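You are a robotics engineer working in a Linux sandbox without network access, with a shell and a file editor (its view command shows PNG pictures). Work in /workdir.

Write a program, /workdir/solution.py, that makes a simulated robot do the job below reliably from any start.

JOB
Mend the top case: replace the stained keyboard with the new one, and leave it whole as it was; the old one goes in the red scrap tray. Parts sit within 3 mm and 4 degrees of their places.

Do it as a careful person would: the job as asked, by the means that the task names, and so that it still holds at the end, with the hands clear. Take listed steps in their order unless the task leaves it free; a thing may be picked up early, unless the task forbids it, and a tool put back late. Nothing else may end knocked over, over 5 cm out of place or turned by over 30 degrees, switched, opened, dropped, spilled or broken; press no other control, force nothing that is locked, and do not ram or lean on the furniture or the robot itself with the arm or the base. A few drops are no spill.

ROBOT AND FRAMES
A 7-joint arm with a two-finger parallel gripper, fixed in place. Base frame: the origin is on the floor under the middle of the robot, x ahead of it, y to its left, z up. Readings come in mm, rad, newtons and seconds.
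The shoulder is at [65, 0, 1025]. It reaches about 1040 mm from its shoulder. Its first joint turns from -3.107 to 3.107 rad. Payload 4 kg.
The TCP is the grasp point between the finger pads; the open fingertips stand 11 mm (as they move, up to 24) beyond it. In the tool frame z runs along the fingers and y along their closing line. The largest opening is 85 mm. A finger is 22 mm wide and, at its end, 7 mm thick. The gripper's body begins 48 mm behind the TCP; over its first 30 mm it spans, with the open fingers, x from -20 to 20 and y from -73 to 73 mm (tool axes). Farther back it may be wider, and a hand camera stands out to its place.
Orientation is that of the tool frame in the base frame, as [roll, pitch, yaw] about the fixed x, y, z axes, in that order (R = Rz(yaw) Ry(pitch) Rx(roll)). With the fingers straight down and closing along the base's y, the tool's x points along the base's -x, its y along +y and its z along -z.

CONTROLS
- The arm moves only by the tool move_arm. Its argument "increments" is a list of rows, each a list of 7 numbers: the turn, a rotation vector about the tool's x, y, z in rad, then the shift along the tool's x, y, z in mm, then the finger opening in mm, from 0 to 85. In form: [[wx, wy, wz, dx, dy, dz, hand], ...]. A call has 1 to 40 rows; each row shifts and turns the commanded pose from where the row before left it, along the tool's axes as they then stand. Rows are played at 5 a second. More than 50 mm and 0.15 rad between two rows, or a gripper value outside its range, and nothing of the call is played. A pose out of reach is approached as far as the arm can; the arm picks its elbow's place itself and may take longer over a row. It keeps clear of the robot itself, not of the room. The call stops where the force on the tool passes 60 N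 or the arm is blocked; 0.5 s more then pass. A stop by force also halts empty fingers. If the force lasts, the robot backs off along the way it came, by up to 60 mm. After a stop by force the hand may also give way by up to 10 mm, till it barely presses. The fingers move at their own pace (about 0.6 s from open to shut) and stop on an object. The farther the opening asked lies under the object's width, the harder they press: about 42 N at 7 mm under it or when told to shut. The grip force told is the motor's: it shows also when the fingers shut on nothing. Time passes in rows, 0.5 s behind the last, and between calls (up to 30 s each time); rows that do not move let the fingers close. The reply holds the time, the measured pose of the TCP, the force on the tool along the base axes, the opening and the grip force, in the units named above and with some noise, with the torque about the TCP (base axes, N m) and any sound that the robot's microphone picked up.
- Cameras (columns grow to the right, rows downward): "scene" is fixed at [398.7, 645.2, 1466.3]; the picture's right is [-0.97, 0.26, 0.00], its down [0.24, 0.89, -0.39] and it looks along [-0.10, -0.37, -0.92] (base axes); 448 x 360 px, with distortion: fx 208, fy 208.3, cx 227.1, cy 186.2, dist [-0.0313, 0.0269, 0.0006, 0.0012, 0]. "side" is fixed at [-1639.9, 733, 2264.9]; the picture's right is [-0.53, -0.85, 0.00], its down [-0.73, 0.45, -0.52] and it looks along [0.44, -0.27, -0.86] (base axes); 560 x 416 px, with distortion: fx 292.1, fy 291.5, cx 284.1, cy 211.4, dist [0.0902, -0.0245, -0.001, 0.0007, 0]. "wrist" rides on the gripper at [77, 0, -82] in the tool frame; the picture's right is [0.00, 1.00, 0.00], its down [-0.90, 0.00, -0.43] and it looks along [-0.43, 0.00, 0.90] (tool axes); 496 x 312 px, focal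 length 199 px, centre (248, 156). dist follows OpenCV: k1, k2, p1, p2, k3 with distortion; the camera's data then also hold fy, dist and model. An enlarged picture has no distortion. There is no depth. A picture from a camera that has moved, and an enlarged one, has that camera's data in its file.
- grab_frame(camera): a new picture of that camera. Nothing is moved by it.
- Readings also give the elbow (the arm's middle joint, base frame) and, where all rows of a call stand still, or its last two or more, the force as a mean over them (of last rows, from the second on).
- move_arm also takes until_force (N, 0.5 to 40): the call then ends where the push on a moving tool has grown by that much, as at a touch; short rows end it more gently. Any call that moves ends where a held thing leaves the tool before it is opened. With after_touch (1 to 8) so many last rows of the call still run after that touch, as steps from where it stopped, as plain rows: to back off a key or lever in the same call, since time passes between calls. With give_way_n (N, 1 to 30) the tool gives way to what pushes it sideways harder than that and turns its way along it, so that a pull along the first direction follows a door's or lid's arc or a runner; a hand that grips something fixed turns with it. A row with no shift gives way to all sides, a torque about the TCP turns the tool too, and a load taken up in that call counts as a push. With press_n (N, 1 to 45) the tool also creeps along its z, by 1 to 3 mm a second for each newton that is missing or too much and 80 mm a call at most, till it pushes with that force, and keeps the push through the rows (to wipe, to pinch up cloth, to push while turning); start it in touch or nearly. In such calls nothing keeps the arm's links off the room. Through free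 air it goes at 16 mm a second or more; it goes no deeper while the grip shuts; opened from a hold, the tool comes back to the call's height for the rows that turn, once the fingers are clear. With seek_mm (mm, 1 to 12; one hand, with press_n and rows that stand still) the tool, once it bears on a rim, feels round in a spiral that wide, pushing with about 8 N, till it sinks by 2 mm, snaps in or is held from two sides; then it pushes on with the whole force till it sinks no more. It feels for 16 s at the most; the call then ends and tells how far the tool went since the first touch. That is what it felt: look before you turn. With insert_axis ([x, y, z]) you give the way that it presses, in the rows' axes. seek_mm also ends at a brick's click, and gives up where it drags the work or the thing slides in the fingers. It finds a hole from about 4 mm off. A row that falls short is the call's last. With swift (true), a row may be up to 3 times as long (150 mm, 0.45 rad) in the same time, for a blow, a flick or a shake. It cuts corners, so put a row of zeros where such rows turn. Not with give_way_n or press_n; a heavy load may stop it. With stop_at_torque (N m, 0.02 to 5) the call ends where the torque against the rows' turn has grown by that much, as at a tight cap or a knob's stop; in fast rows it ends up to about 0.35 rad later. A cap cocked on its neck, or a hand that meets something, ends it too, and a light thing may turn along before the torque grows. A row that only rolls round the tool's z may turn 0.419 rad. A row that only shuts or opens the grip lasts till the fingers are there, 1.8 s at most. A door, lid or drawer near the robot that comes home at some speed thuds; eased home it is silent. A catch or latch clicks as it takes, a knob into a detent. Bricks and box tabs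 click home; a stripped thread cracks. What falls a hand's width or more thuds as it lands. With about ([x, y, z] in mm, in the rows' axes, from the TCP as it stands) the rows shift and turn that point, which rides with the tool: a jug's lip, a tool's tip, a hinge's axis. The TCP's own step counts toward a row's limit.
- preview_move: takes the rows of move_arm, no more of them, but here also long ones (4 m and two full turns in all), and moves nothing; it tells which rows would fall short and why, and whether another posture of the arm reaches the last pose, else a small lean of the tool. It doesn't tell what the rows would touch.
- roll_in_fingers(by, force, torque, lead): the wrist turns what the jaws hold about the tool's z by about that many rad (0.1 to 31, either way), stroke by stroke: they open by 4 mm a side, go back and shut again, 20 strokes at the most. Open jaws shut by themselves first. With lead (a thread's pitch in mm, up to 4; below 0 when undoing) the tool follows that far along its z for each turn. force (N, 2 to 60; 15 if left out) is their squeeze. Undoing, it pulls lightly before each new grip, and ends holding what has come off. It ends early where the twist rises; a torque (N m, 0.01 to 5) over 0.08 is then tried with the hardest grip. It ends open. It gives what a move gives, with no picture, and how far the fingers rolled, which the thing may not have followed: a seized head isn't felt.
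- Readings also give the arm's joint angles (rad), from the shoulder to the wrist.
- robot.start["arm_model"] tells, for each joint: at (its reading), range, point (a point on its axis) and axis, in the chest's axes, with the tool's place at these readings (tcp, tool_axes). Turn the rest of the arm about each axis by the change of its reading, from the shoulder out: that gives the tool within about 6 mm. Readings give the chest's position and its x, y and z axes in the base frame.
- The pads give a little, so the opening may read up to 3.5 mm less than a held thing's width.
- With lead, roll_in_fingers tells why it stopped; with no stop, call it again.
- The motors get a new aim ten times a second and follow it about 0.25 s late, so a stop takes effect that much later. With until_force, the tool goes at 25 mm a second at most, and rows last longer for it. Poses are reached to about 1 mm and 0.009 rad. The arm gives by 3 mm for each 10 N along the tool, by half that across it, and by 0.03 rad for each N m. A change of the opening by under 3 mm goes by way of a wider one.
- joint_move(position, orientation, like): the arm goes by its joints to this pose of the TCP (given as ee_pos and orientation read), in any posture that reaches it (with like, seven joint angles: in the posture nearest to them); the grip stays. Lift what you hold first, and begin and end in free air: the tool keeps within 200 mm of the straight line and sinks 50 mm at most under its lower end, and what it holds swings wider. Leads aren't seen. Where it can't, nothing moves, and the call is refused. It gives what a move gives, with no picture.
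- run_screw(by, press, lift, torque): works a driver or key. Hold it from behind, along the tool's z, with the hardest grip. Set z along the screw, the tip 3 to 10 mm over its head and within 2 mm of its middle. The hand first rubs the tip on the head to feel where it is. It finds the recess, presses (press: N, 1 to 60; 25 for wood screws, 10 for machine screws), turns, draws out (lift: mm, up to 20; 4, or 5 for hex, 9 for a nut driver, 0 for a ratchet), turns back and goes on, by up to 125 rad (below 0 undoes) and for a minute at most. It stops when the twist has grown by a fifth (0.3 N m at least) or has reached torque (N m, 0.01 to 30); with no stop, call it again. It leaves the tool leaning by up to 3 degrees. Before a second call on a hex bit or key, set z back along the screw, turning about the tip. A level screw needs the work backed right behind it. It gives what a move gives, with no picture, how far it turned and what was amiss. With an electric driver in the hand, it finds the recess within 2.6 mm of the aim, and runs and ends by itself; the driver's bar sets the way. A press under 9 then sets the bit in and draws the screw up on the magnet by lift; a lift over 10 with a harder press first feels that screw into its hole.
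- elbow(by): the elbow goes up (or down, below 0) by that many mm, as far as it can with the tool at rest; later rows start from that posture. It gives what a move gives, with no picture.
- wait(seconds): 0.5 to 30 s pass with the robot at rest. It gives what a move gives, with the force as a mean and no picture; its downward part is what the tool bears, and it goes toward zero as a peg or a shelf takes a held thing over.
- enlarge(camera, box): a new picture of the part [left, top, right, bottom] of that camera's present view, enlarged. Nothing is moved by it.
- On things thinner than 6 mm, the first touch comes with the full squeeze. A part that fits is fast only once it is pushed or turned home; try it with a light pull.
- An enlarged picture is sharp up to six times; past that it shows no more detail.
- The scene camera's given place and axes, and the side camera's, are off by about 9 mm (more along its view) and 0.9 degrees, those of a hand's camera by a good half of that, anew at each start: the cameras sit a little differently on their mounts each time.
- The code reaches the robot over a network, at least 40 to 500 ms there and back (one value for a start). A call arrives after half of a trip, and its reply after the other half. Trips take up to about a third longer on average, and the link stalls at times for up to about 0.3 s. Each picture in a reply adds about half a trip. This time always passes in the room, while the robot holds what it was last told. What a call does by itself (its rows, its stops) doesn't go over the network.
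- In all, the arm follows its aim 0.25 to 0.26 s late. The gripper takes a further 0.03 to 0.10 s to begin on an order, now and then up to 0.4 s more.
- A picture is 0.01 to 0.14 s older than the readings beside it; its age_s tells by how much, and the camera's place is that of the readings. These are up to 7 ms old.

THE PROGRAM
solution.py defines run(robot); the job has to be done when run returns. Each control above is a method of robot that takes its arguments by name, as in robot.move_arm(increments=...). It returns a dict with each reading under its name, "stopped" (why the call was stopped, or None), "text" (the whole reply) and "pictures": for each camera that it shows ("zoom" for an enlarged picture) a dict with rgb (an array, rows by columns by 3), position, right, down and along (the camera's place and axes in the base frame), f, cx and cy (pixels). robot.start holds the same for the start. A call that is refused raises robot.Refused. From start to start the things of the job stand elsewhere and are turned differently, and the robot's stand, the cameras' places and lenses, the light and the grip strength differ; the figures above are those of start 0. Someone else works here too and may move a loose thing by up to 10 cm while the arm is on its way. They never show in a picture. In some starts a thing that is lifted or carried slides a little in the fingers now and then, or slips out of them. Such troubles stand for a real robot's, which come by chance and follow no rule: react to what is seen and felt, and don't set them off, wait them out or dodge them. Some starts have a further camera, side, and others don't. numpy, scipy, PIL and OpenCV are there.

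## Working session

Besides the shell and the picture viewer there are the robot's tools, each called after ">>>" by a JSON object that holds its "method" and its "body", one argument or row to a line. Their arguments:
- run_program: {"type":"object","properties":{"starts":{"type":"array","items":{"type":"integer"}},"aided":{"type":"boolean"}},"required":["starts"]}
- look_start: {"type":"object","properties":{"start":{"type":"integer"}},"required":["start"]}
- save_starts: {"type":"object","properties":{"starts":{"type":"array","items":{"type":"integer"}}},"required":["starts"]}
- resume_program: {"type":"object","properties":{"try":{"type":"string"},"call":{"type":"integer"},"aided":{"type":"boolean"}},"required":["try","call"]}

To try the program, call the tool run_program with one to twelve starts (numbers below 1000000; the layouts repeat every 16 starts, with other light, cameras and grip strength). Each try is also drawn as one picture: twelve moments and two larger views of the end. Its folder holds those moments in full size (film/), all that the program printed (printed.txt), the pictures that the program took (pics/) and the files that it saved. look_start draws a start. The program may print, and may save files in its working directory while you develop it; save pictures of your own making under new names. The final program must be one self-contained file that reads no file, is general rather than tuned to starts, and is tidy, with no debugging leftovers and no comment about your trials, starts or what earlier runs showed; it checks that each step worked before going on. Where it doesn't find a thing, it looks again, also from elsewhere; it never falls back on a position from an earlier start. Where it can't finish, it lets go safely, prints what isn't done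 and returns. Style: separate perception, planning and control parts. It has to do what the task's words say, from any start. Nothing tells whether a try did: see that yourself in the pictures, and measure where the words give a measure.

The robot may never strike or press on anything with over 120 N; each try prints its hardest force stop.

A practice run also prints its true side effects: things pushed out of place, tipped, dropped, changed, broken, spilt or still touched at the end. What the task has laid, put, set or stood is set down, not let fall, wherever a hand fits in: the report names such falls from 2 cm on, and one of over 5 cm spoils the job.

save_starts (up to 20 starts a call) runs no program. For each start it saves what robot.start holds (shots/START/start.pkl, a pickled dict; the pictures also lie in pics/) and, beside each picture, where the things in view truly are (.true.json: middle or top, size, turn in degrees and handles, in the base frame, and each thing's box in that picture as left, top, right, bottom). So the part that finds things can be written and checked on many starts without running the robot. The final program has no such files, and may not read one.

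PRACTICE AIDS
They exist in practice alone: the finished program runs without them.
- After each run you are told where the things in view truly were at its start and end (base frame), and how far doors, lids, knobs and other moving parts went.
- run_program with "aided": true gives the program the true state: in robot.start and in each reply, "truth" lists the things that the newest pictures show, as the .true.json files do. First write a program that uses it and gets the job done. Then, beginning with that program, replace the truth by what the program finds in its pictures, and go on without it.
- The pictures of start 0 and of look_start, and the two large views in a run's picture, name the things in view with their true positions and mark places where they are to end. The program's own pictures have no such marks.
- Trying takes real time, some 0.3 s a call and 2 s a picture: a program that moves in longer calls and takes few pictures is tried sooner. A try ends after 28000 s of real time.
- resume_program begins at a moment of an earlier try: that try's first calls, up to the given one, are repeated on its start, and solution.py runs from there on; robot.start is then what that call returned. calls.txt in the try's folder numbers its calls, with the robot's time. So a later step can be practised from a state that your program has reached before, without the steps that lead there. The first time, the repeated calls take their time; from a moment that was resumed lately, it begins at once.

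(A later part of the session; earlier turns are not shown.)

View /workdir/pics/m_scene0.png

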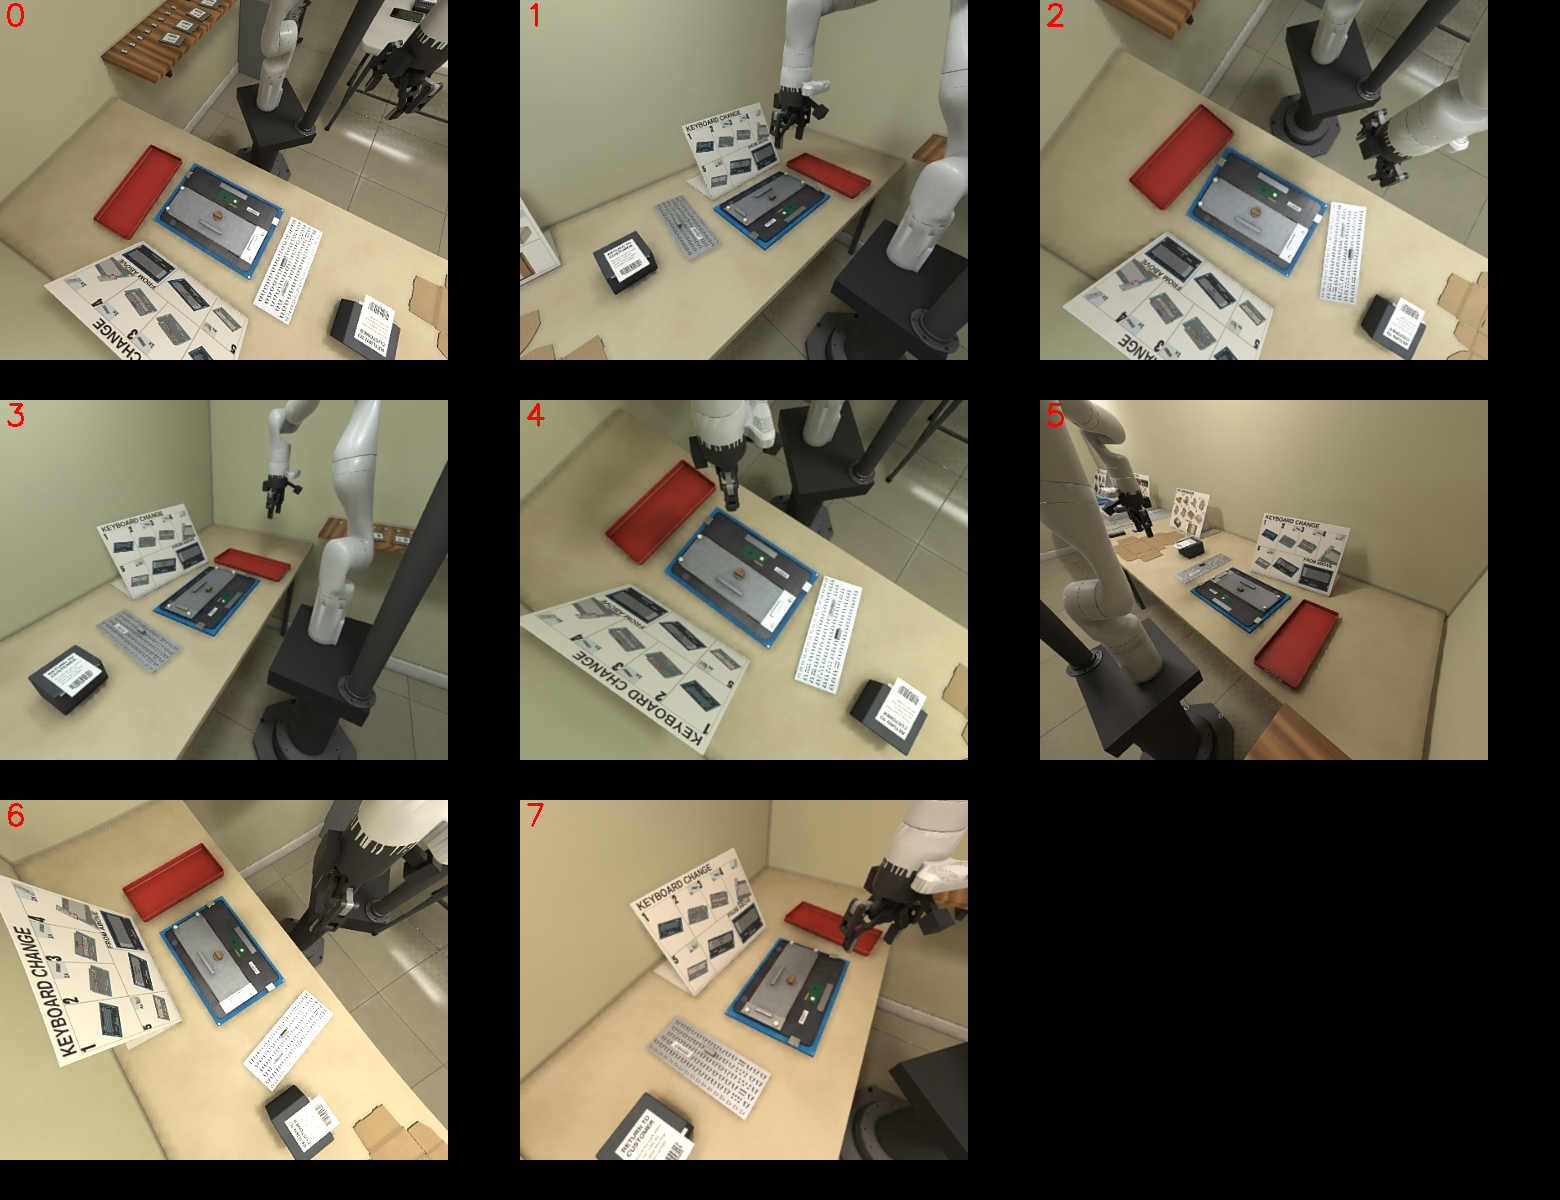

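View /workdir/pics/m_scene1.png

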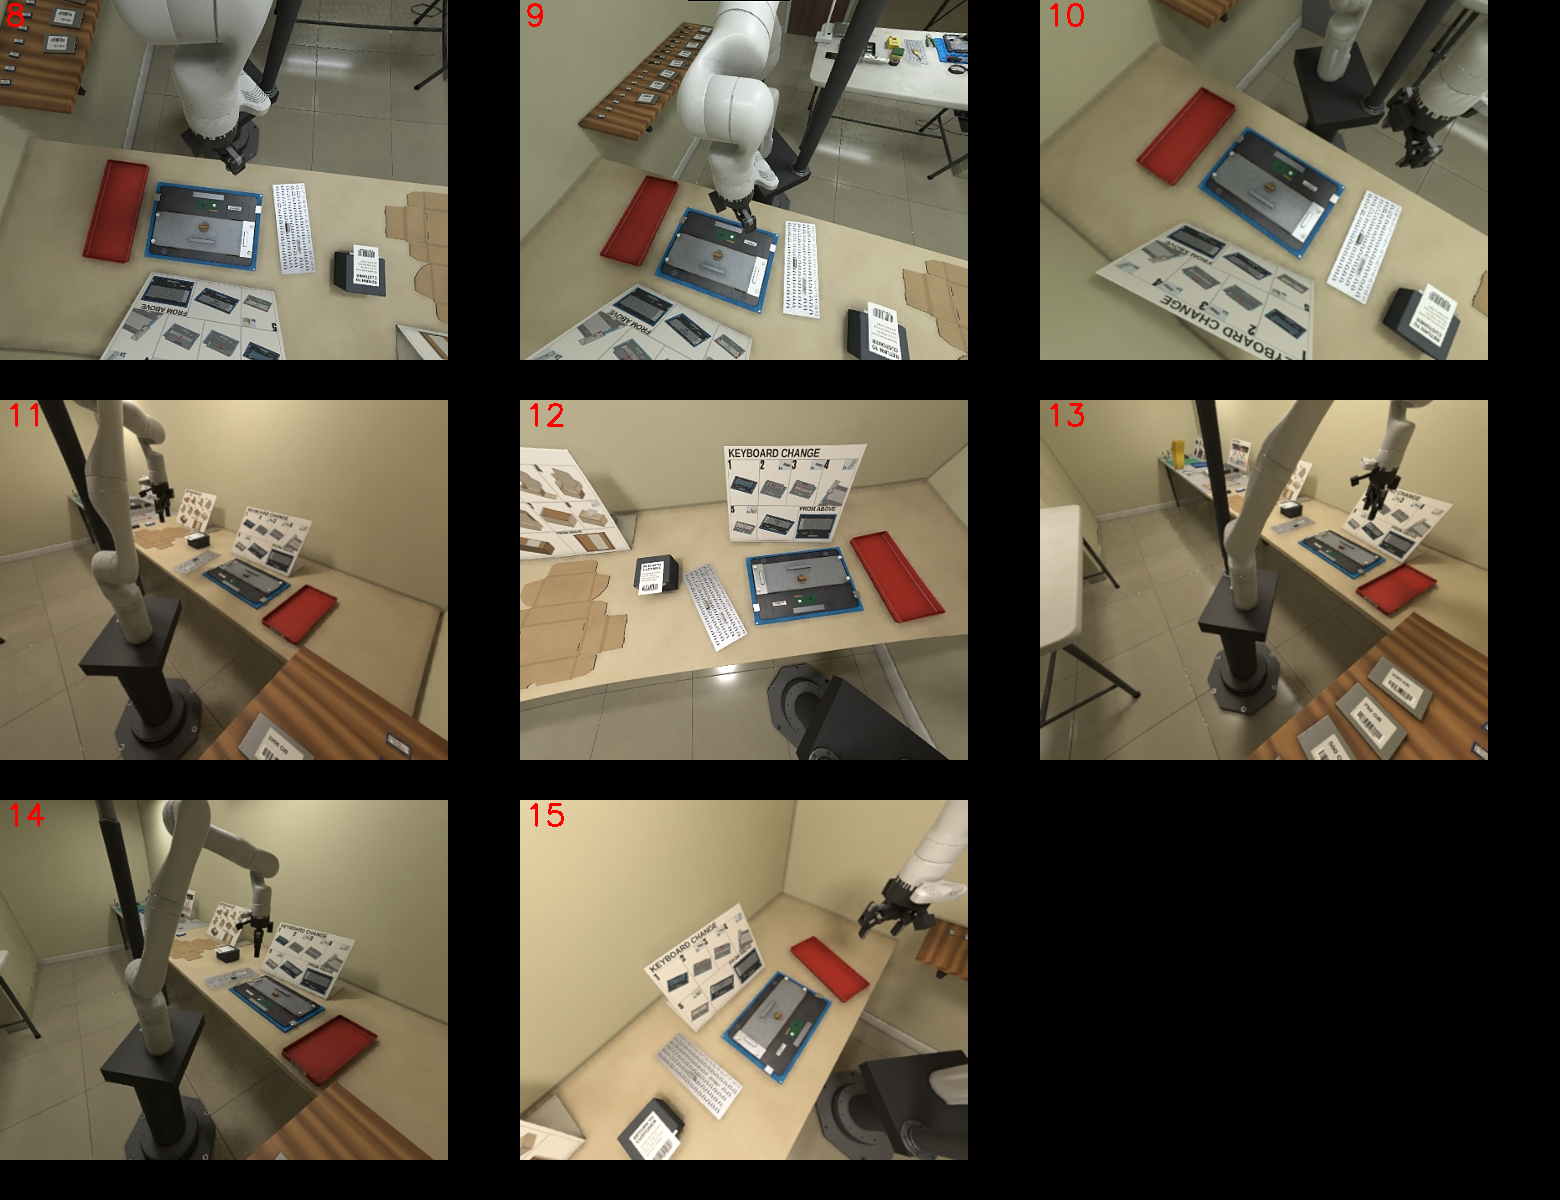

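```bash
mkdir -p /workdir/dev; cd /workdir; cat > dev/base.py <<'E'
import numpy as np, cv2, pickle, json
from scipy.spatial.transform import Rotation as Rot

def Rof(rpy): return Rot.from_euler('xyz', rpy).as_matrix()
def down(yaw_deg, pitch_deg=0.0):
    """tool down; yaw 0: camera on the -x side. pitch>0 leans fingers forward (away from the camera)"""
    R0=np.array([[-1,0,0],[0,1,0],[0,0,-1.]])
    return Rot.from_euler('z',yaw_deg,degrees=True).as_matrix()@Rot.from_euler('y',-pitch_deg,degrees=True).as_matrix()@R0
class Arm:
    def __init__(s,robot):
        s.r=robot; s.last=robot.start; s.p=np.array(s.last['ee_pos'],float); s.R=Rof(s.last['orientation']); s.hand=min(85,s.last['width']); s.n=0
    def sync(s):
        s.p=np.array(s.last['ee_pos'],float); s.R=Rof(s.last['orientation'])
    def rows(s,p,R,hand,step=45,ang=0.14):
        p=np.array(p,float)
        rv=Rot.from_matrix(s.R.T@R).as_rotvec(); d=p-s.p
        n=max(1,int(np.ceil(np.linalg.norm(d)/step)),int(np.ceil(np.linalg.norm(rv)/ang)))
        out=[]; Rc=s.R
        for i in range(n):
            out.append([*map(float,rv/n),*map(float,Rc.T@(d/n)),float(hand)])
            Rc=Rc@Rot.from_rotvec(rv/n).as_matrix()
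        return out
    def go(s,p,R=None,hand=None,step=45,settle=0,**kw):
        R=s.R if R is None else R
        hand=s.hand if hand is None else hand
        rows=s.rows(p,R,hand,step)+[[0,0,0,0,0,0,float(hand)]]*settle
        for i in range(0,len(rows),40):
            s.last=s.r.move_arm(increments=rows[i:i+40],**kw)
            if s.last['stopped']: break
        s.hand=hand; s.p=np.array(p,float); s.R=R
        if s.last['stopped']: s.sync()
        l=s.last
        print('go',np.round(p,1),'->',l['ee_pos'],l['orientation'],'F',l['wrist_force'],'w',l['width'],l['finger_force'],l['stopped'], 't',l['clock'])
        return l
    def save(s,name,pic):
        cv2.imwrite(name+'.png',pic['rgb'][:,:,::-1]); pickle.dump(dict(pic,ee=s.last['ee_pos'],ori=s.last['orientation']),open(name+'.pkl','wb'))
    def shot(s,name,cam='wrist'):
        r=s.r.grab_frame(camera=cam); s.save(name,r['pictures'][cam]); return r
    def zoom(s,name,box,cam='wrist'):
        r=s.r.enlarge(camera=cam,box=[int(b) for b in box]); s.save(name,r['pictures']['zoom']); return r
def proj(pic,P):
    d=np.asarray(P,float)-pic['position']
    z=d@pic['along']
    return np.stack([pic['cx']+pic['f']*(d@pic['right'])/z,pic['cy']+pic['f']*(d@pic['down'])/z],-1)
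E
cat dev/base.py > solution.py; cat >> solution.py <<'E'
def run(robot):
    a=Arm(robot)
    r=a.go([560,60,1000],down(0,35),settle=2)
    print(r['text']); print(r.keys(), r['pictures'].keys())
    r=a.shot('leaf'); print(r['text'])
    pic=r['pictures']['wrist']
    c=proj(pic,[768,44,873]); print(c)
    r=a.zoom('leafz',[c[0]-170,c[1]-110,c[0]+170,c[1]+100]); print(r['text'], r['pictures']['zoom']['rgb'].shape)
    for i,(dx,dy) in enumerate([(-100,-30),(0,-30),(100,-30),(-100,40),(0,40),(100,40)]):
        a.zoom(f'leafz{i}',[c[0]+dx-62,c[1]+dy-45,c[0]+dx+62,c[1]+dy+45])
    a.go([525,90,950],down(0,0),settle=2)
    a.shot('top')
    a.go([560,90,900],down(0,-25),settle=2)
    r=a.shot('top2')
    a.go([560,243,830],down(0,0),settle=2)
    r=a.shot('left'); pic=r['pictures']['wrist']
    for n,P in [('capA',[481,254,767]),('capB',[569,254,767]),('br',[525,243,765])]:
        c=proj(pic,P); a.zoom(n,[c[0]-60,c[1]-40,c[0]+60,c[1]+40])
    a.go([540,90,830],down(0,0),settle=2)
    r=a.shot('mid'); pic=r['pictures']['wrist']
    c=proj(pic,[525,90,765]); a.zoom('midz',[c[0]-100,c[1]-70,c[0]+100,c[1]+70])
    a.go([540,-74,830],down(0,0),settle=2)
    r=a.shot('right')
    a.go([540,-74,900],down(0,0))
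    a.go([637,397,900],down(0,0),settle=2)
    r=a.shot('kb'); pic=r['pictures']['wrist']
    c=proj(pic,[637,397,755]); a.zoom('kbz',[c[0]-100,c[1]-70,c[0]+100,c[1]+70])
E
```

```text
(no output)
```

>>> {"method": "run_program", "body": {
  "starts": [1],
  "aided": true
}}

```text
start 1: the program ran to its end; ended at 24 s after 27 calls; force stops 0; side effects: none; picture: runs/003_start1/film.png
truly, at the start (base frame, mm): new keyboard middle [637.0, 397.0, 751.0], turned 173.0 degrees; backing plate middle [525.0, 90.0, 764.0], turned -90.0 degrees; steel bracket middle [525.0, 243.0, 765.0], turned -90.0 degrees; retaining cap middle [481.0, 254.0, 767.0], turned -90.0 degrees; retaining cap middle [569.0, 254.0, 767.0], turned -90.0 degrees; retaining cap middle [481.0, -74.0, 766.0], turned -90.0 degrees; retaining cap middle [569.0, -74.0, 766.0], turned -90.0 degrees; stained keyboard middle [525.0, 90.0, 764.0], turned -90.0 degrees; red scrap tray top [465.0, -233.0, 744.0], turned -92.0 degrees; leaflet middle [768.0, 44.0, 873.0], turned -88.0 degrees
truly, at the end (base frame, mm): new keyboard middle [637.0, 397.0, 751.0], turned 173.0 degrees; backing plate middle [525.0, 90.0, 764.0], turned -90.0 degrees; steel bracket middle [525.0, 243.0, 765.0], turned -90.0 degrees; retaining cap middle [569.0, 254.0, 767.0], turned -90.0 degrees; stained keyboard middle [525.0, 90.0, 764.0], turned -90.0 degrees; red scrap tray top [465.0, -233.0, 744.0], turned -92.0 degrees; address label middle [555.0, 610.0, 815.0], turned -90.0 degrees; label feeder middle [581.0, 610.0, 777.0], turned -90.0 degrees; leaflet middle [768.0, 44.0, 873.0], turned -88.0 degrees
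go [ 560   60 1000] -> [557.7, 58.9, 1000.7] [-3.138, 0.609, 3.14] F [-0.6, 0.2, -0.7] w 85.4 0.0 None t 2.1
clock: 2.1
ee_pos: [557.7, 58.9, 1000.7]
orientation: [-3.138, 0.609, 3.14]
wrist_force: [-0.6, 0.2, -0.7]
mean force: [0.87, -0.03, -0.45]
wrist_torque: [-0.01, 0.01, -0.01]
width: 85.4
finger_force: 0.0
joint angles: [-0.415, 0.241, -0.714, 2.009, 0.738, 0.445, 2.307]
elbow: [145.0, -44.3, 1433.9]
joints allow a turn about the tool's z of: [6.283, -1.222]
chest position: [0.0, 0.1, 1024.8]
chest axes: [[1.0, 0.0, 0.0], [0.0, 1.0, 0.0], [0.0, 0.0, 1.0]]
dict_keys(['stopped', 'text', 'clock', 'ee_pos', 'orientation', 'wrist_force', 'mean force', 'wrist_torque', 'width', 'finger_force', 'joint angles', 'elbow', "joints allow a turn about the tool's z of", 'chest position', 'chest axes', 'truth', 'pictures']) dict_keys([])
taken
[239.74527542 171.41221241]
1.46 times; it has an f, cx and cy of its own (312, 496, 3)
go [525  90 950] -> [524.3, 89.5, 949.6] [3.14, -0.003, -3.138] F [0.6, -0.1, 0.2] w 85.4 0.1 None t 7.1
go [560  90 900] -> [560.5, 90.5, 898.9] [3.138, -0.44, 3.142] F [0.0, -0.1, 1.4] w 85.4 0.1 None t 9.5
go [560 243 830] -> [559.7, 244.8, 830.0] [3.14, -0.005, 3.137] F [0.3, 0.4, -0.9] w 85.4 0.0 None t 11.8
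go [540  90 830] -> [537.7, 92.8, 829.0] [3.14, -0.002, 3.138] F [0.2, 0.0, -0.2] w 85.4 0.1 None t 15.2
go [540 -74 830] -> [540.3, -71.6, 829.6] [3.14, -0.002, 3.14] F [-0.5, 0.0, -0.7] w 85.4 0.1 None t 17.8
go [540 -74 900] -> [540.1, -72.6, 898.6] [3.14, 0.0, 3.138] F [-0.2, 0.4, -0.3] w 85.4 0.1 None t 19.3
go [637 397 900] -> [634.6, 395.4, 899.8] [3.14, -0.002, 3.138] F [1.1, 0.4, -0.3] w 85.4 0.0 None t 22.8
```

```bash
cd /workdir/runs/003_start1; ls . pics film; cat calls.txt | head -40; cat > /workdir/dev/mont.py <<'E'
import sys,cv2,numpy as np
# mont.py out cols scale files...
out,cols,sc=sys.argv[1],int(sys.argv[2]),float(sys.argv[3])
ims=[]
for f in sys.argv[4:]:
    im=cv2.imread(f)
    if im is None: print('missing',f); continue
    im=cv2.resize(im,None,fx=sc,fy=sc,interpolation=cv2.INTER_CUBIC if sc>1 else cv2.INTER_AREA)
    cv2.putText(im,'/'.join(f.split('/')[-2:])[-40:],(3,12),0,0.42,(0,255,255),1)
    ims.append(im)
H=max(i.shape[0] for i in ims); W=max(i.shape[1] for i in ims)
rows=(len(ims)+cols-1)//cols
M=np.zeros((H*rows,W*cols,3),np.uint8)
for k,im in enumerate(ims):
    M[k//cols*H:k//cols*H+im.shape[0],k%cols*W:k%cols*W+im.shape[1]]=im
cv2.imwrite(out,M)
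E
python3 /workdir/dev/mont.py /workdir/pics/a.png 3 1.2 leafz?.png leafz.png leaf.png;python3 /workdir/dev/mont.py /workdir/pics/b.png 3 1.2 top.png top2.png left.png capA.png capB.png br.png mid.png midz.png right.png kb.png kbz.png
```

```text
.:
br.pkl
br.png
calls.txt
capA.pkl
capA.png
capB.pkl
capB.png
film
film.png
kb.pkl
kb.png
kbz.pkl
kbz.png
leaf.pkl
leaf.png
leafz.pkl
leafz.png
leafz0.pkl
leafz0.png
leafz1.pkl
leafz1.png
leafz2.pkl
leafz2.png
leafz3.pkl
leafz3.png
leafz4.pkl
leafz4.png
leafz5.pkl
leafz5.png
left.pkl
left.png
mid.pkl
mid.png
midz.pkl
midz.png
pics
printed.txt
right.pkl
right.png
solution.py
top.pkl
top.png
top2.pkl
top2.png

film:
00_0s.png
01_0s.png
02_7s.png
03_7s.png
04_12s.png
05_12s.png
06_18s.png
07_18s.png
08_23s.png
09_23s.png
10_24s.png
11_24s.png

pics:
000_scene.json
000_scene.png
000_side.json
000_side.png
000_wrist.json
000_wrist.png
002_wrist.json
002_wrist.png
003_zoom.json
003_zoom.png
004_zoom.json
004_zoom.png
005_zoom.json
005_zoom.png
006_zoom.json
006_zoom.png
007_zoom.json
007_zoom.png
008_zoom.json
008_zoom.png
009_zoom.json
009_zoom.png
012_wrist.json
012_wrist.png
014_wrist.json
014_wrist.png
016_wrist.json
016_wrist.png
017_zoom.json
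017_zoom.png
019_zoom.json
019_zoom.png
020_zoom.json
020_zoom.png
022_wrist.json
022_wrist.png
023_zoom.json
023_zoom.png
026_wrist.json
026_wrist.png
029_wrist.json
029_wrist.png
031_zoom.json
031_zoom.png
1 2.1 s move_arm
2 2.3 s grab_frame
3 2.7 s enlarge
4 3.0 s enlarge
5 3.4 s enlarge
6 3.8 s enlarge
7 4.2 s enlarge
8 4.5 s enlarge
9 4.9 s enlarge
10 7.1 s move_arm
11 7.4 s grab_frame
12 9.5 s move_arm
13 9.7 s grab_frame
14 11.8 s move_arm
15 12.0 s grab_frame
16 12.4 s enlarge
17 12.7 s enlarge
18 13.1 s enlarge
19 15.2 s move_arm
20 15.4 s grab_frame
21 15.8 s enlarge
22 17.8 s move_arm
23 18.1 s grab_frame
24 19.3 s move_arm
25 22.8 s move_arm
26 23.0 s grab_frame
27 23.4 s enlarge
```

View /workdir/pics/a.png

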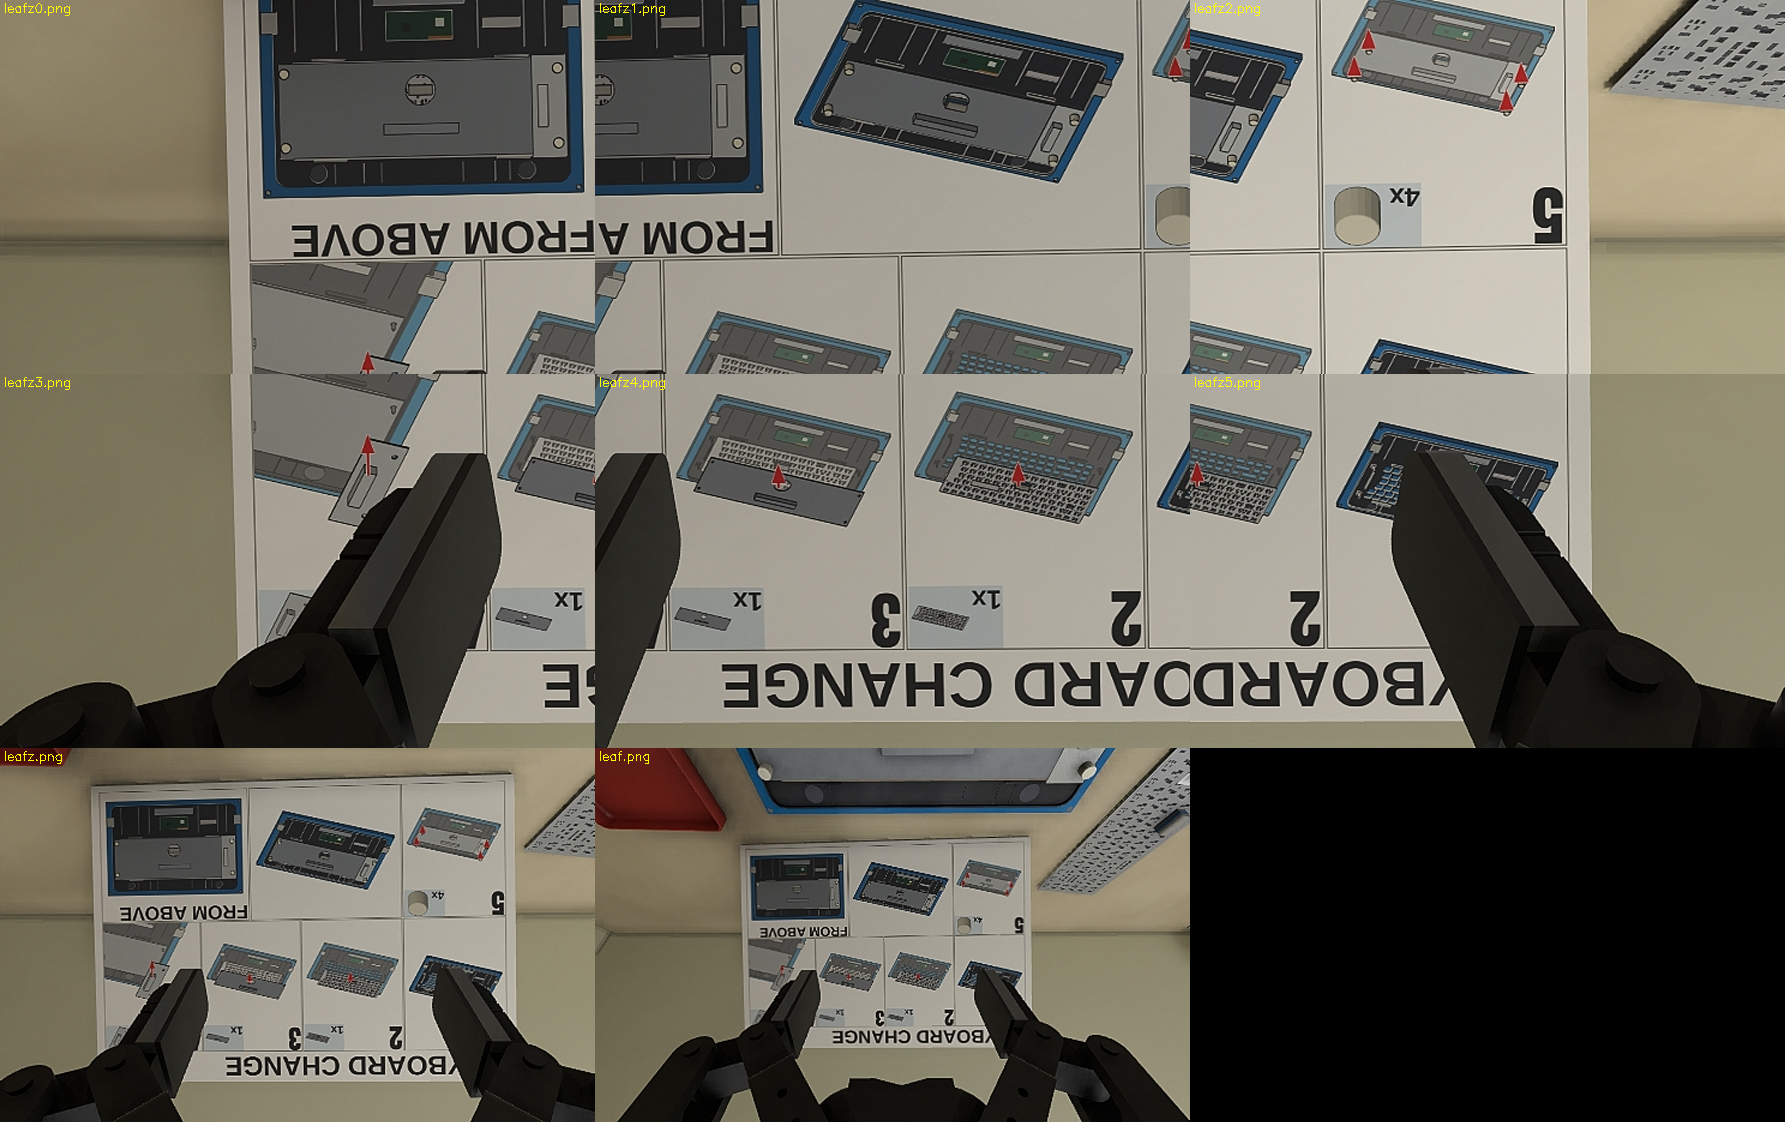

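View /workdir/pics/b.png

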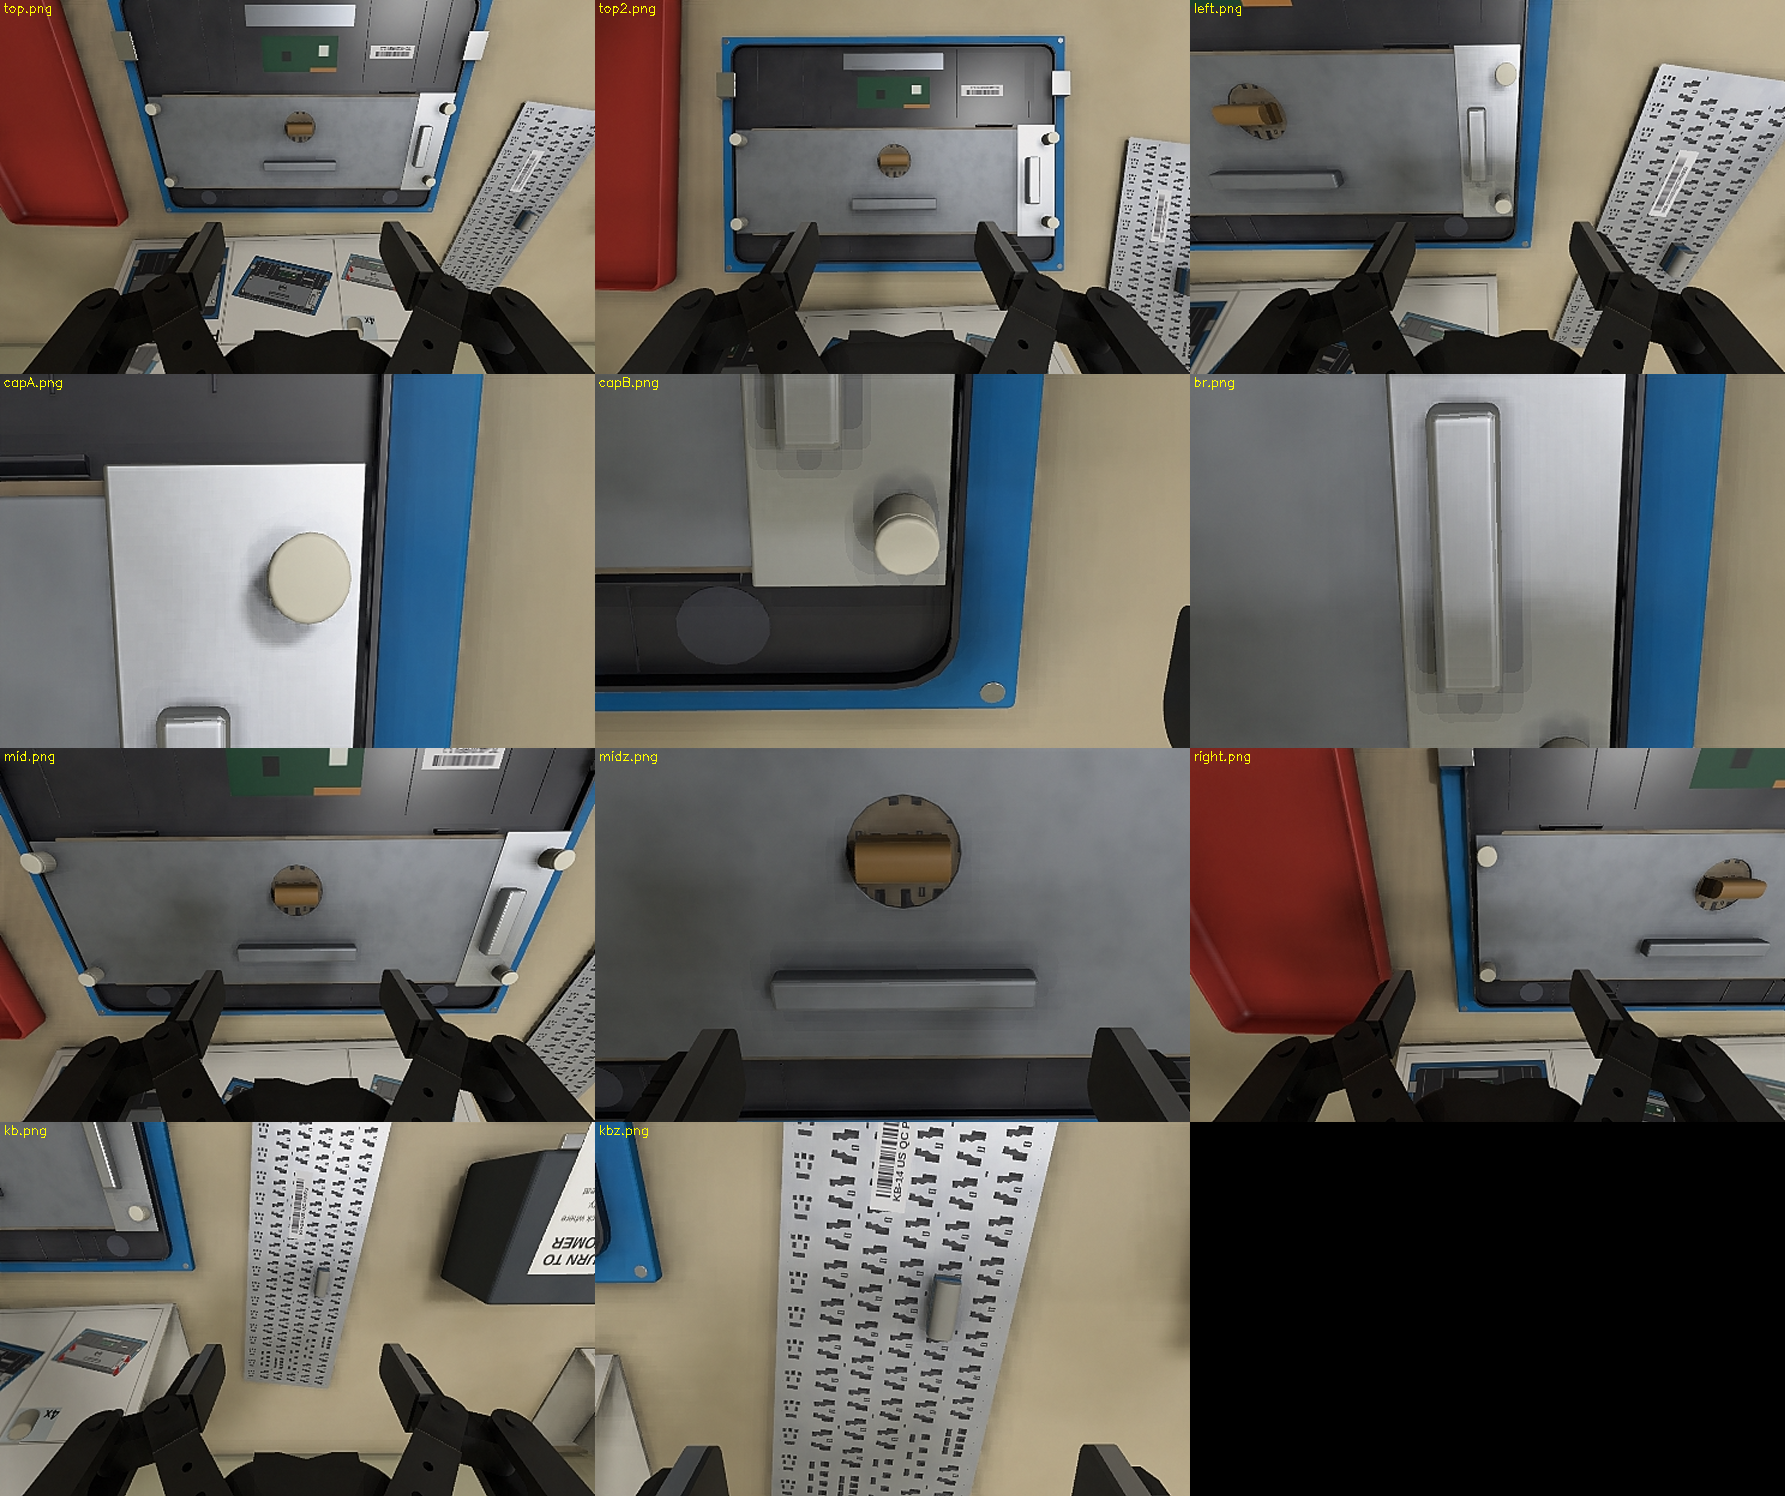

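```bash
cd /workdir; cat dev/base.py > solution.py; cat >> solution.py <<'E'
def run(robot):
    a=Arm(robot)
    def still(n=1):
        for i in range(n):
            a.last=robot.move_arm(increments=[[0,0,0,0,0,0,a.hand]]*2); l=a.last
            print('   still',l['ee_pos'],l['orientation'],l.get('mean force'),l['wrist_torque'],l['width'],l['finger_force'])
    a.go([400,330,850],down(0,0),hand=30)
    still(3)
    a.shot('tbl')
    for h in (30,12,0):
        a.go([420,330,785],hand=h); still()
        r=a.go([420,330,750],step=2,until_force=3); print(r['text'])
        still(2)
        a.go(a.p+[0,0,10]); still()
    a.go([420,330,850],hand=30)
    a.go([481,-74,830]); still(2)
    a.shot('above')
    a.go([481,-74,787]); still(2)
    a.shot('at')
    r=a.go(a.p,hand=0); print(r['text']); still()
    r=a.shot('held'); c=proj(r['pictures']['wrist'],[481,-74,766]); a.zoom('heldz',[c[0]-41,c[1]-26,c[0]+41,c[1]+26])
    for i in range(8):
        r=a.go(a.p+[0,0,2],settle=2); print(r.get('mean force'), [l for l in r['text'].split('\n') if 'sound' in l or 'hear' in l])
    r=a.go(a.p+[0,0,30],settle=2); print(r['text'])
    r=a.shot('up'); c=proj(r['pictures']['wrist'],a.p-[0,0,21]); a.zoom('upz',[c[0]-41,c[1]-26,c[0]+41,c[1]+26])
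    c=proj(r['pictures']['wrist'],[481,-74,766]); a.zoom('postz',[c[0]-41,c[1]-26,c[0]+41,c[1]+26])
    print(r['truth'])
E
```

```text
(no output)
```

>>> {"method": "run_program", "body": {
  "starts": [1],
  "aided": true
}}

```text
start 1: the program ran to its end; ended at 63 s after 51 calls; force stops 0; side effects: swap cap2 is still touched; picture: runs/004_start1/film.png
truly, at the start (base frame, mm): new keyboard middle [637.0, 397.0, 751.0], turned 173.0 degrees; backing plate middle [525.0, 90.0, 764.0], turned -90.0 degrees; steel bracket middle [525.0, 243.0, 765.0], turned -90.0 degrees; retaining cap middle [481.0, 254.0, 767.0], turned -90.0 degrees; retaining cap middle [569.0, 254.0, 767.0], turned -90.0 degrees; retaining cap middle [481.0, -74.0, 766.0], turned -90.0 degrees; retaining cap middle [569.0, -74.0, 766.0], turned -90.0 degrees; stained keyboard middle [525.0, 90.0, 764.0], turned -90.0 degrees; red scrap tray top [465.0, -233.0, 744.0], turned -92.0 degrees; leaflet middle [768.0, 44.0, 873.0], turned -88.0 degrees
truly, at the end (base frame, mm): new keyboard middle [637.0, 397.0, 751.0], turned 173.0 degrees; backing plate middle [525.0, 90.0, 764.0], turned -90.0 degrees; steel bracket middle [525.0, 243.0, 765.0], turned -90.0 degrees; retaining cap middle [481.0, -74.0, 813.0], turned -90.0 degrees; retaining cap middle [569.0, -74.0, 766.0], turned -90.0 degrees; stained keyboard middle [525.0, 90.0, 764.0], turned -90.0 degrees; red scrap tray top [465.0, -233.0, 744.0], turned -92.0 degrees; red scrap tray middle [465.0, -233.0, 752.0], turned -92.0 degrees; leaflet middle [768.0, 44.0, 873.0], turned -88.0 degrees
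truly, parts that move: brown mailer right inner wall turns from 90 (shut) to 0 (open) degrees: 0 at the start, 0 to 0 on the way, 0 at the end
e t 53.7
[-0.34, -0.15, 0.26] []
go [481. -74. 795.] -> [481.4, -74.1, 794.7] [3.138, 0.0, 3.14] F [-0.2, 0.1, 0.0] w 12.3 38.2 None t 55.0
[-0.17, 0.15, -0.05] []
go [481. -74. 797.] -> [481.1, -73.9, 797.2] [3.138, 0.0, 3.14] F [-0.2, 0.9, 0.7] w 12.3 37.5 None t 56.4
[-0.17, 0.15, -0.07] []
go [481. -74. 799.] -> [481.3, -73.9, 799.1] [3.138, 0.0, 3.14] F [0.3, -0.1, -1.0] w 12.3 38.3 None t 57.7
[-0.05, -0.12, 0.07] []
go [481. -74. 801.] -> [481.2, -73.8, 801.4] [3.138, 0.0, 3.14] F [-0.1, -0.5, 0.4] w 12.3 37.6 None t 59.1
[0.13, -0.08, 0.19] []
go [481. -74. 803.] -> [481.6, -74.5, 803.6] [3.138, 0.0, 3.14] F [0.2, 0.0, -0.4] w 12.3 37.5 None t 60.4
[-0.16, 0.18, -0.24] []
go [481. -74. 833.] -> [481.6, -73.6, 833.2] [3.138, 0.0, 3.14] F [0.4, -0.3, 0.0] w 12.3 38.1 None t 61.8
clock: 61.8
ee_pos: [481.6, -73.6, 833.2]
orientation: [3.138, 0.0, 3.14]
wrist_force: [0.4, -0.3, 0.0]
mean force: [-0.06, 0.1, 0.83]
wrist_torque: [0.02, -0.02, 0.01]
width: 12.3
finger_force: 38.1
joint angles: [-0.696, 0.719, -0.798, 1.852, 0.667, 0.86, 2.705]
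elbow: [268.5, -183.1, 1344.7]
joints allow a turn about the tool's z of: [6.283, -0.698]
chest position: [0.0, 0.1, 1024.8]
chest axes: [[1.0, 0.0, 0.0], [0.0, 1.0, 0.0], [0.0, 0.0, 1.0]]
[{'name': 'new keyboard', 'centre': [637.0, 397.0, 751.0], 'size': [310.0, 116.0, 21.0], 'yaw': 173.0, 'tilt': 0, 'foot_top_z': [740.0, 761.0]}, {'name': 'backing plate', 'centre': [525.0, 90.0, 764.0], 'size': [342.0, 112.0, 11.0], 'yaw': -90.0, 'tilt': 0, 'foot_top_z': [758.0, 770.0]}, {'name': 'steel bracket', 'centre': [525.0, 243.0, 765.0], 'size': [40.0, 120.0, 11.0], 'yaw': -90.0, 'tilt': 0, 'foot_top_z': [760.0, 771.0]}, {'name': 'retaining cap', 'centre': [481.0, -74.0, 813.0], 'size': [12.0, 12.0, 11.0], 'yaw': -90.0, 'tilt': 0, 'foot_top_z': [807.0, 818.0]}, {'name': 'retaining cap', 'centre': [569.0, -74.0, 766.0], 'size': [12.0, 12.0, 11.0], 'yaw': -90.0, 'tilt': 0, 'foot_top_z': [760.0, 771.0]}, {'name': 'stained keyboard', 'centre': [525.0, 90.0, 764.0], 'size': [310.0, 116.0, 21.0], 'yaw': -90.0, 'tilt': 0, 'foot_top_z': [753.0, 774.0]}, {'name': 'red scrap tray', 'top': [465.0, -233.0, 744.0], 'size': [146.0, 340.0], 'yaw': -92.0}, {'name': 'red scrap tray', 'centre': [465.0, -233.0, 752.0], 'size': [155.0, 350.0, 24.0], 'yaw': -92.0, 'tilt': 0, 'foot_top_z': [740.0, 764.0]}, {'name': 'leaflet', 'centre': [768.0, 44.0, 873.0], 'size': [420.0, 193.0, 265.0], 'yaw': -88.0, 'tilt': 0, 'foot_top_z': [740.0, 1005.0]}]
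```

```bash
cd /workdir/runs/004_start1; grep -v -E "^(chest|elbow|joint|wrist_|ee_pos|orient|width|finger|clock)" printed.txt | cut -c1-200 | head -70; python3 /workdir/dev/mont.py /workdir/pics/a.png 3 1.1 above.png at.png held.png heldz.png up.png upz.png postz.png tbl.png
```

```text
go [400 330 850] -> [399.7, 329.6, 851.0] [-3.141, 0.0, 3.14] F [0.2, 0.7, 0.5] w 30.0 0.1 None t 2.1
   still [399.4, 329.3, 850.9] [3.138, 0.0, 3.14] [-0.28, 0.06, 0.11] [0.0, 0.03, 0.01] 30.0 0.0
   still [399.4, 329.3, 850.9] [3.138, 0.0, 3.14] [0.08, 0.19, 0.13] [0.01, -0.03, -0.01] 30.0 0.0
   still [399.4, 329.3, 850.9] [3.138, 0.0, 3.14] [-0.11, -0.06, -0.18] [0.0, -0.01, 0.0] 30.0 0.1
go [420 330 785] -> [418.6, 330.8, 786.0] [3.14, 0.0, 3.14] F [-0.9, -0.1, -0.8] w 30.0 0.1 None t 7.1
   still [418.8, 330.7, 786.4] [3.138, 0.0, 3.14] [-0.06, 0.19, 0.08] [0.0, 0.01, 0.03] 30.0 0.0
go [420 330 750] -> [420.4, 330.7, 763.4] [3.14, 0.0, 3.14] F [-0.3, 0.8, 0.6] w 30.0 0.1 stopped in row 13: the force on the tool changed by as much as was asked; the commanded pose now lies on the r
stopped in row 13: the force on the tool changed by as much as was asked; the commanded pose now lies on the row's line, as far along as the tool got
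   still [420.4, 330.6, 763.5] [3.138, 0.0, 3.14] [0.02, 0.31, 0.39] [-0.02, -0.03, 0.02] 30.0 0.0
   still [420.4, 330.6, 763.5] [3.138, 0.0, 3.14] [-0.13, -0.09, 0.11] [0.0, -0.02, 0.03] 30.0 0.0
go [420.4 330.7 773.4] -> [421.3, 330.7, 773.0] [3.138, 0.0, 3.14] F [0.5, -0.1, 0.6] w 30.0 0.0 None t 14.9
   still [421.2, 330.6, 772.9] [3.138, 0.0, 3.14] [0.06, -0.03, -0.06] [0.04, 0.0, 0.01] 30.0 0.1
go [420 330 785] -> [419.8, 329.7, 785.3] [3.138, 0.0, 3.14] F [0.1, 0.0, -0.1] w 12.0 0.1 None t 17.5
   still [419.8, 329.7, 785.2] [3.138, 0.0, 3.14] [0.0, -0.28, 0.37] [0.02, -0.01, -0.05] 12.0 0.1
go [420 330 750] -> [420.0, 329.8, 764.0] [3.14, 0.0, 3.14] F [-0.4, -0.4, 0.6] w 12.0 0.1 stopped in row 13: the force on the tool changed by as much as was asked; the commanded pose now lies on the 
stopped in row 13: the force on the tool changed by as much as was asked; the commanded pose now lies on the row's line, as far along as the tool got
   still [420.1, 329.8, 764.0] [3.138, 0.0, 3.14] [-0.39, 0.1, -0.16] [-0.01, 0.07, -0.04] 12.0 0.1
   still [420.1, 329.8, 764.0] [3.138, 0.0, 3.14] [0.15, 0.34, 0.03] [0.0, -0.02, 0.02] 12.0 0.1
go [420.  329.8 774. ] -> [419.4, 329.3, 774.1] [3.138, 0.0, 3.14] F [-0.4, -0.2, 0.2] w 12.0 0.0 None t 25.2
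   still [419.5, 329.4, 774.2] [3.138, 0.0, 3.14] [-0.1, 0.1, 0.0] [0.01, -0.05, -0.04] 12.0 0.1
go [420 330 785] -> [419.6, 329.7, 785.8] [3.138, 0.0, 3.14] F [-1.4, 0.3, 0.3] w 0.0 30.9 None t 27.3
   still [419.5, 329.7, 785.3] [3.138, 0.0, 3.14] [0.17, -0.12, -0.05] [0.02, -0.01, -0.01] 0.0 30.5
go [420 330 750] -> [419.8, 329.9, 763.9] [3.138, 0.0, 3.14] F [-0.5, -0.5, 0.1] w 0.0 30.9 stopped in row 13: the force on the tool changed by as much as was asked; the commanded pose now lies on the
stopped in row 13: the force on the tool changed by as much as was asked; the commanded pose now lies on the row's line, as far along as the tool got
   still [419.8, 329.8, 763.9] [3.138, 0.0, 3.14] [0.21, 0.25, 0.22] [-0.04, 0.0, 0.01] 0.0 30.5
   still [419.8, 329.8, 763.9] [3.138, 0.0, 3.14] [-0.2, -0.24, -0.15] [-0.03, -0.01, 0.0] 0.0 30.6
go [419.8 329.9 773.9] -> [419.4, 329.6, 774.1] [3.138, 0.002, 3.14] F [0.2, 0.5, 0.2] w 0.0 30.6 None t 35.1
   still [419.3, 329.6, 773.9] [3.138, 0.0, 3.14] [0.16, 0.07, 0.27] [0.02, 0.02, 0.02] 0.0 30.2
go [420 330 850] -> [419.9, 328.6, 850.4] [3.138, 0.002, 3.14] F [0.2, 0.3, 0.7] w 30.0 0.1 None t 37.4
go [481 -74 830] -> [481.3, -73.8, 829.4] [3.134, 0.0, 3.14] F [-0.4, -0.6, 0.0] w 30.0 0.0 None t 40.1
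   still [481.2, -73.5, 829.5] [3.138, 0.0, 3.14] [-0.16, -0.19, 0.13] [-0.02, 0.04, 0.01] 30.0 0.0
   still [481.2, -73.5, 829.5] [3.138, 0.0, 3.14] [-0.14, 0.18, -0.06] [0.03, 0.02, 0.0] 30.0 0.0
go [481 -74 787] -> [482.2, -74.7, 786.4] [3.138, 0.0, 3.14] F [-0.3, 0.2, 0.4] w 30.0 0.1 None t 43.8
   still [482.0, -75.1, 786.3] [3.138, 0.0, 3.14] [0.3, 0.08, -0.12] [0.02, 0.02, -0.02] 30.0 0.0
   still [482.0, -75.1, 786.3] [3.138, 0.0, 3.14] [-0.02, -0.11, 0.0] [-0.02, -0.01, -0.01] 30.0 0.0
go [481. -74. 787.] -> [482.0, -74.2, 786.4] [3.136, 0.0, 3.14] F [-0.3, 2.3, 0.6] w 12.3 38.1 None t 47.8
mean force: [-0.12, 1.8, 0.36]
   still [482.0, -74.2, 786.4] [3.136, 0.0, 3.14] [-0.22, 2.67, 1.0] [0.04, 0.02, 0.0] 12.3 37.4
go [481. -74. 789.] -> [482.1, -74.2, 786.4] [3.136, -0.002, 3.14] F [-0.5, 2.1, -5.5] w 12.3 38.0 None t 51.0
[-0.63, 2.33, -4.61] []
go [481. -74. 791.] -> [482.1, -74.9, 790.9] [3.138, 0.0, 3.14] F [-1.2, 0.9, 0.0] w 12.3 38.1 None t 52.4
[0.0, 0.48, 0.11] ['heard: pop']
go [481. -74. 793.] -> [482.1, -74.9, 793.0] [3.138, 0.0, 3.14] F [0.0, 1.0, 0.3] w 12.3 38.0 None t 53.7
[-0.34, -0.15, 0.26] []
go [481. -74. 795.] -> [481.4, -74.1, 794.7] [3.138, 0.0, 3.14] F [-0.2, 0.1, 0.0] w 12.3 38.2 None t 55.0
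[-0.17, 0.15, -0.05] []
go [481. -74. 797.] -> [481.1, -73.9, 797.2] [3.138, 0.0, 3.14] F [-0.2, 0.9, 0.7] w 12.3 37.5 None t 56.4
[-0.17, 0.15, -0.07] []
go [481. -74. 799.] -> [481.3, -73.9, 799.1] [3.138, 0.0, 3.14] F [0.3, -0.1, -1.0] w 12.3 38.3 None t 57.7
[-0.05, -0.12, 0.07] []
go [481. -74. 801.] -> [481.2, -73.8, 801.4] [3.138, 0.0, 3.14] F [-0.1, -0.5, 0.4] w 12.3 37.6 None t 59.1
[0.13, -0.08, 0.19] []
go [481. -74. 803.] -> [481.6, -74.5, 803.6] [3.138, 0.0, 3.14] F [0.2, 0.0, -0.4] w 12.3 37.5 None t 60.4
[-0.16, 0.18, -0.24] []
go [481. -74. 833.] -> [481.6, -73.6, 833.2] [3.138, 0.0, 3.14] F [0.4, -0.3, 0.0] w 12.3 38.1 None t 61.8
mean force: [-0.06, 0.1, 0.83]
[{'name': 'new keyboard', 'centre': [637.0, 397.0, 751.0], 'size': [310.0, 116.0, 21.0], 'yaw': 173.0, 'tilt': 0, 'foot_top_z': [740.0, 761.0]}, {'name': 'backing plate', 'centre': [525.0, 90.0, 764.0
```

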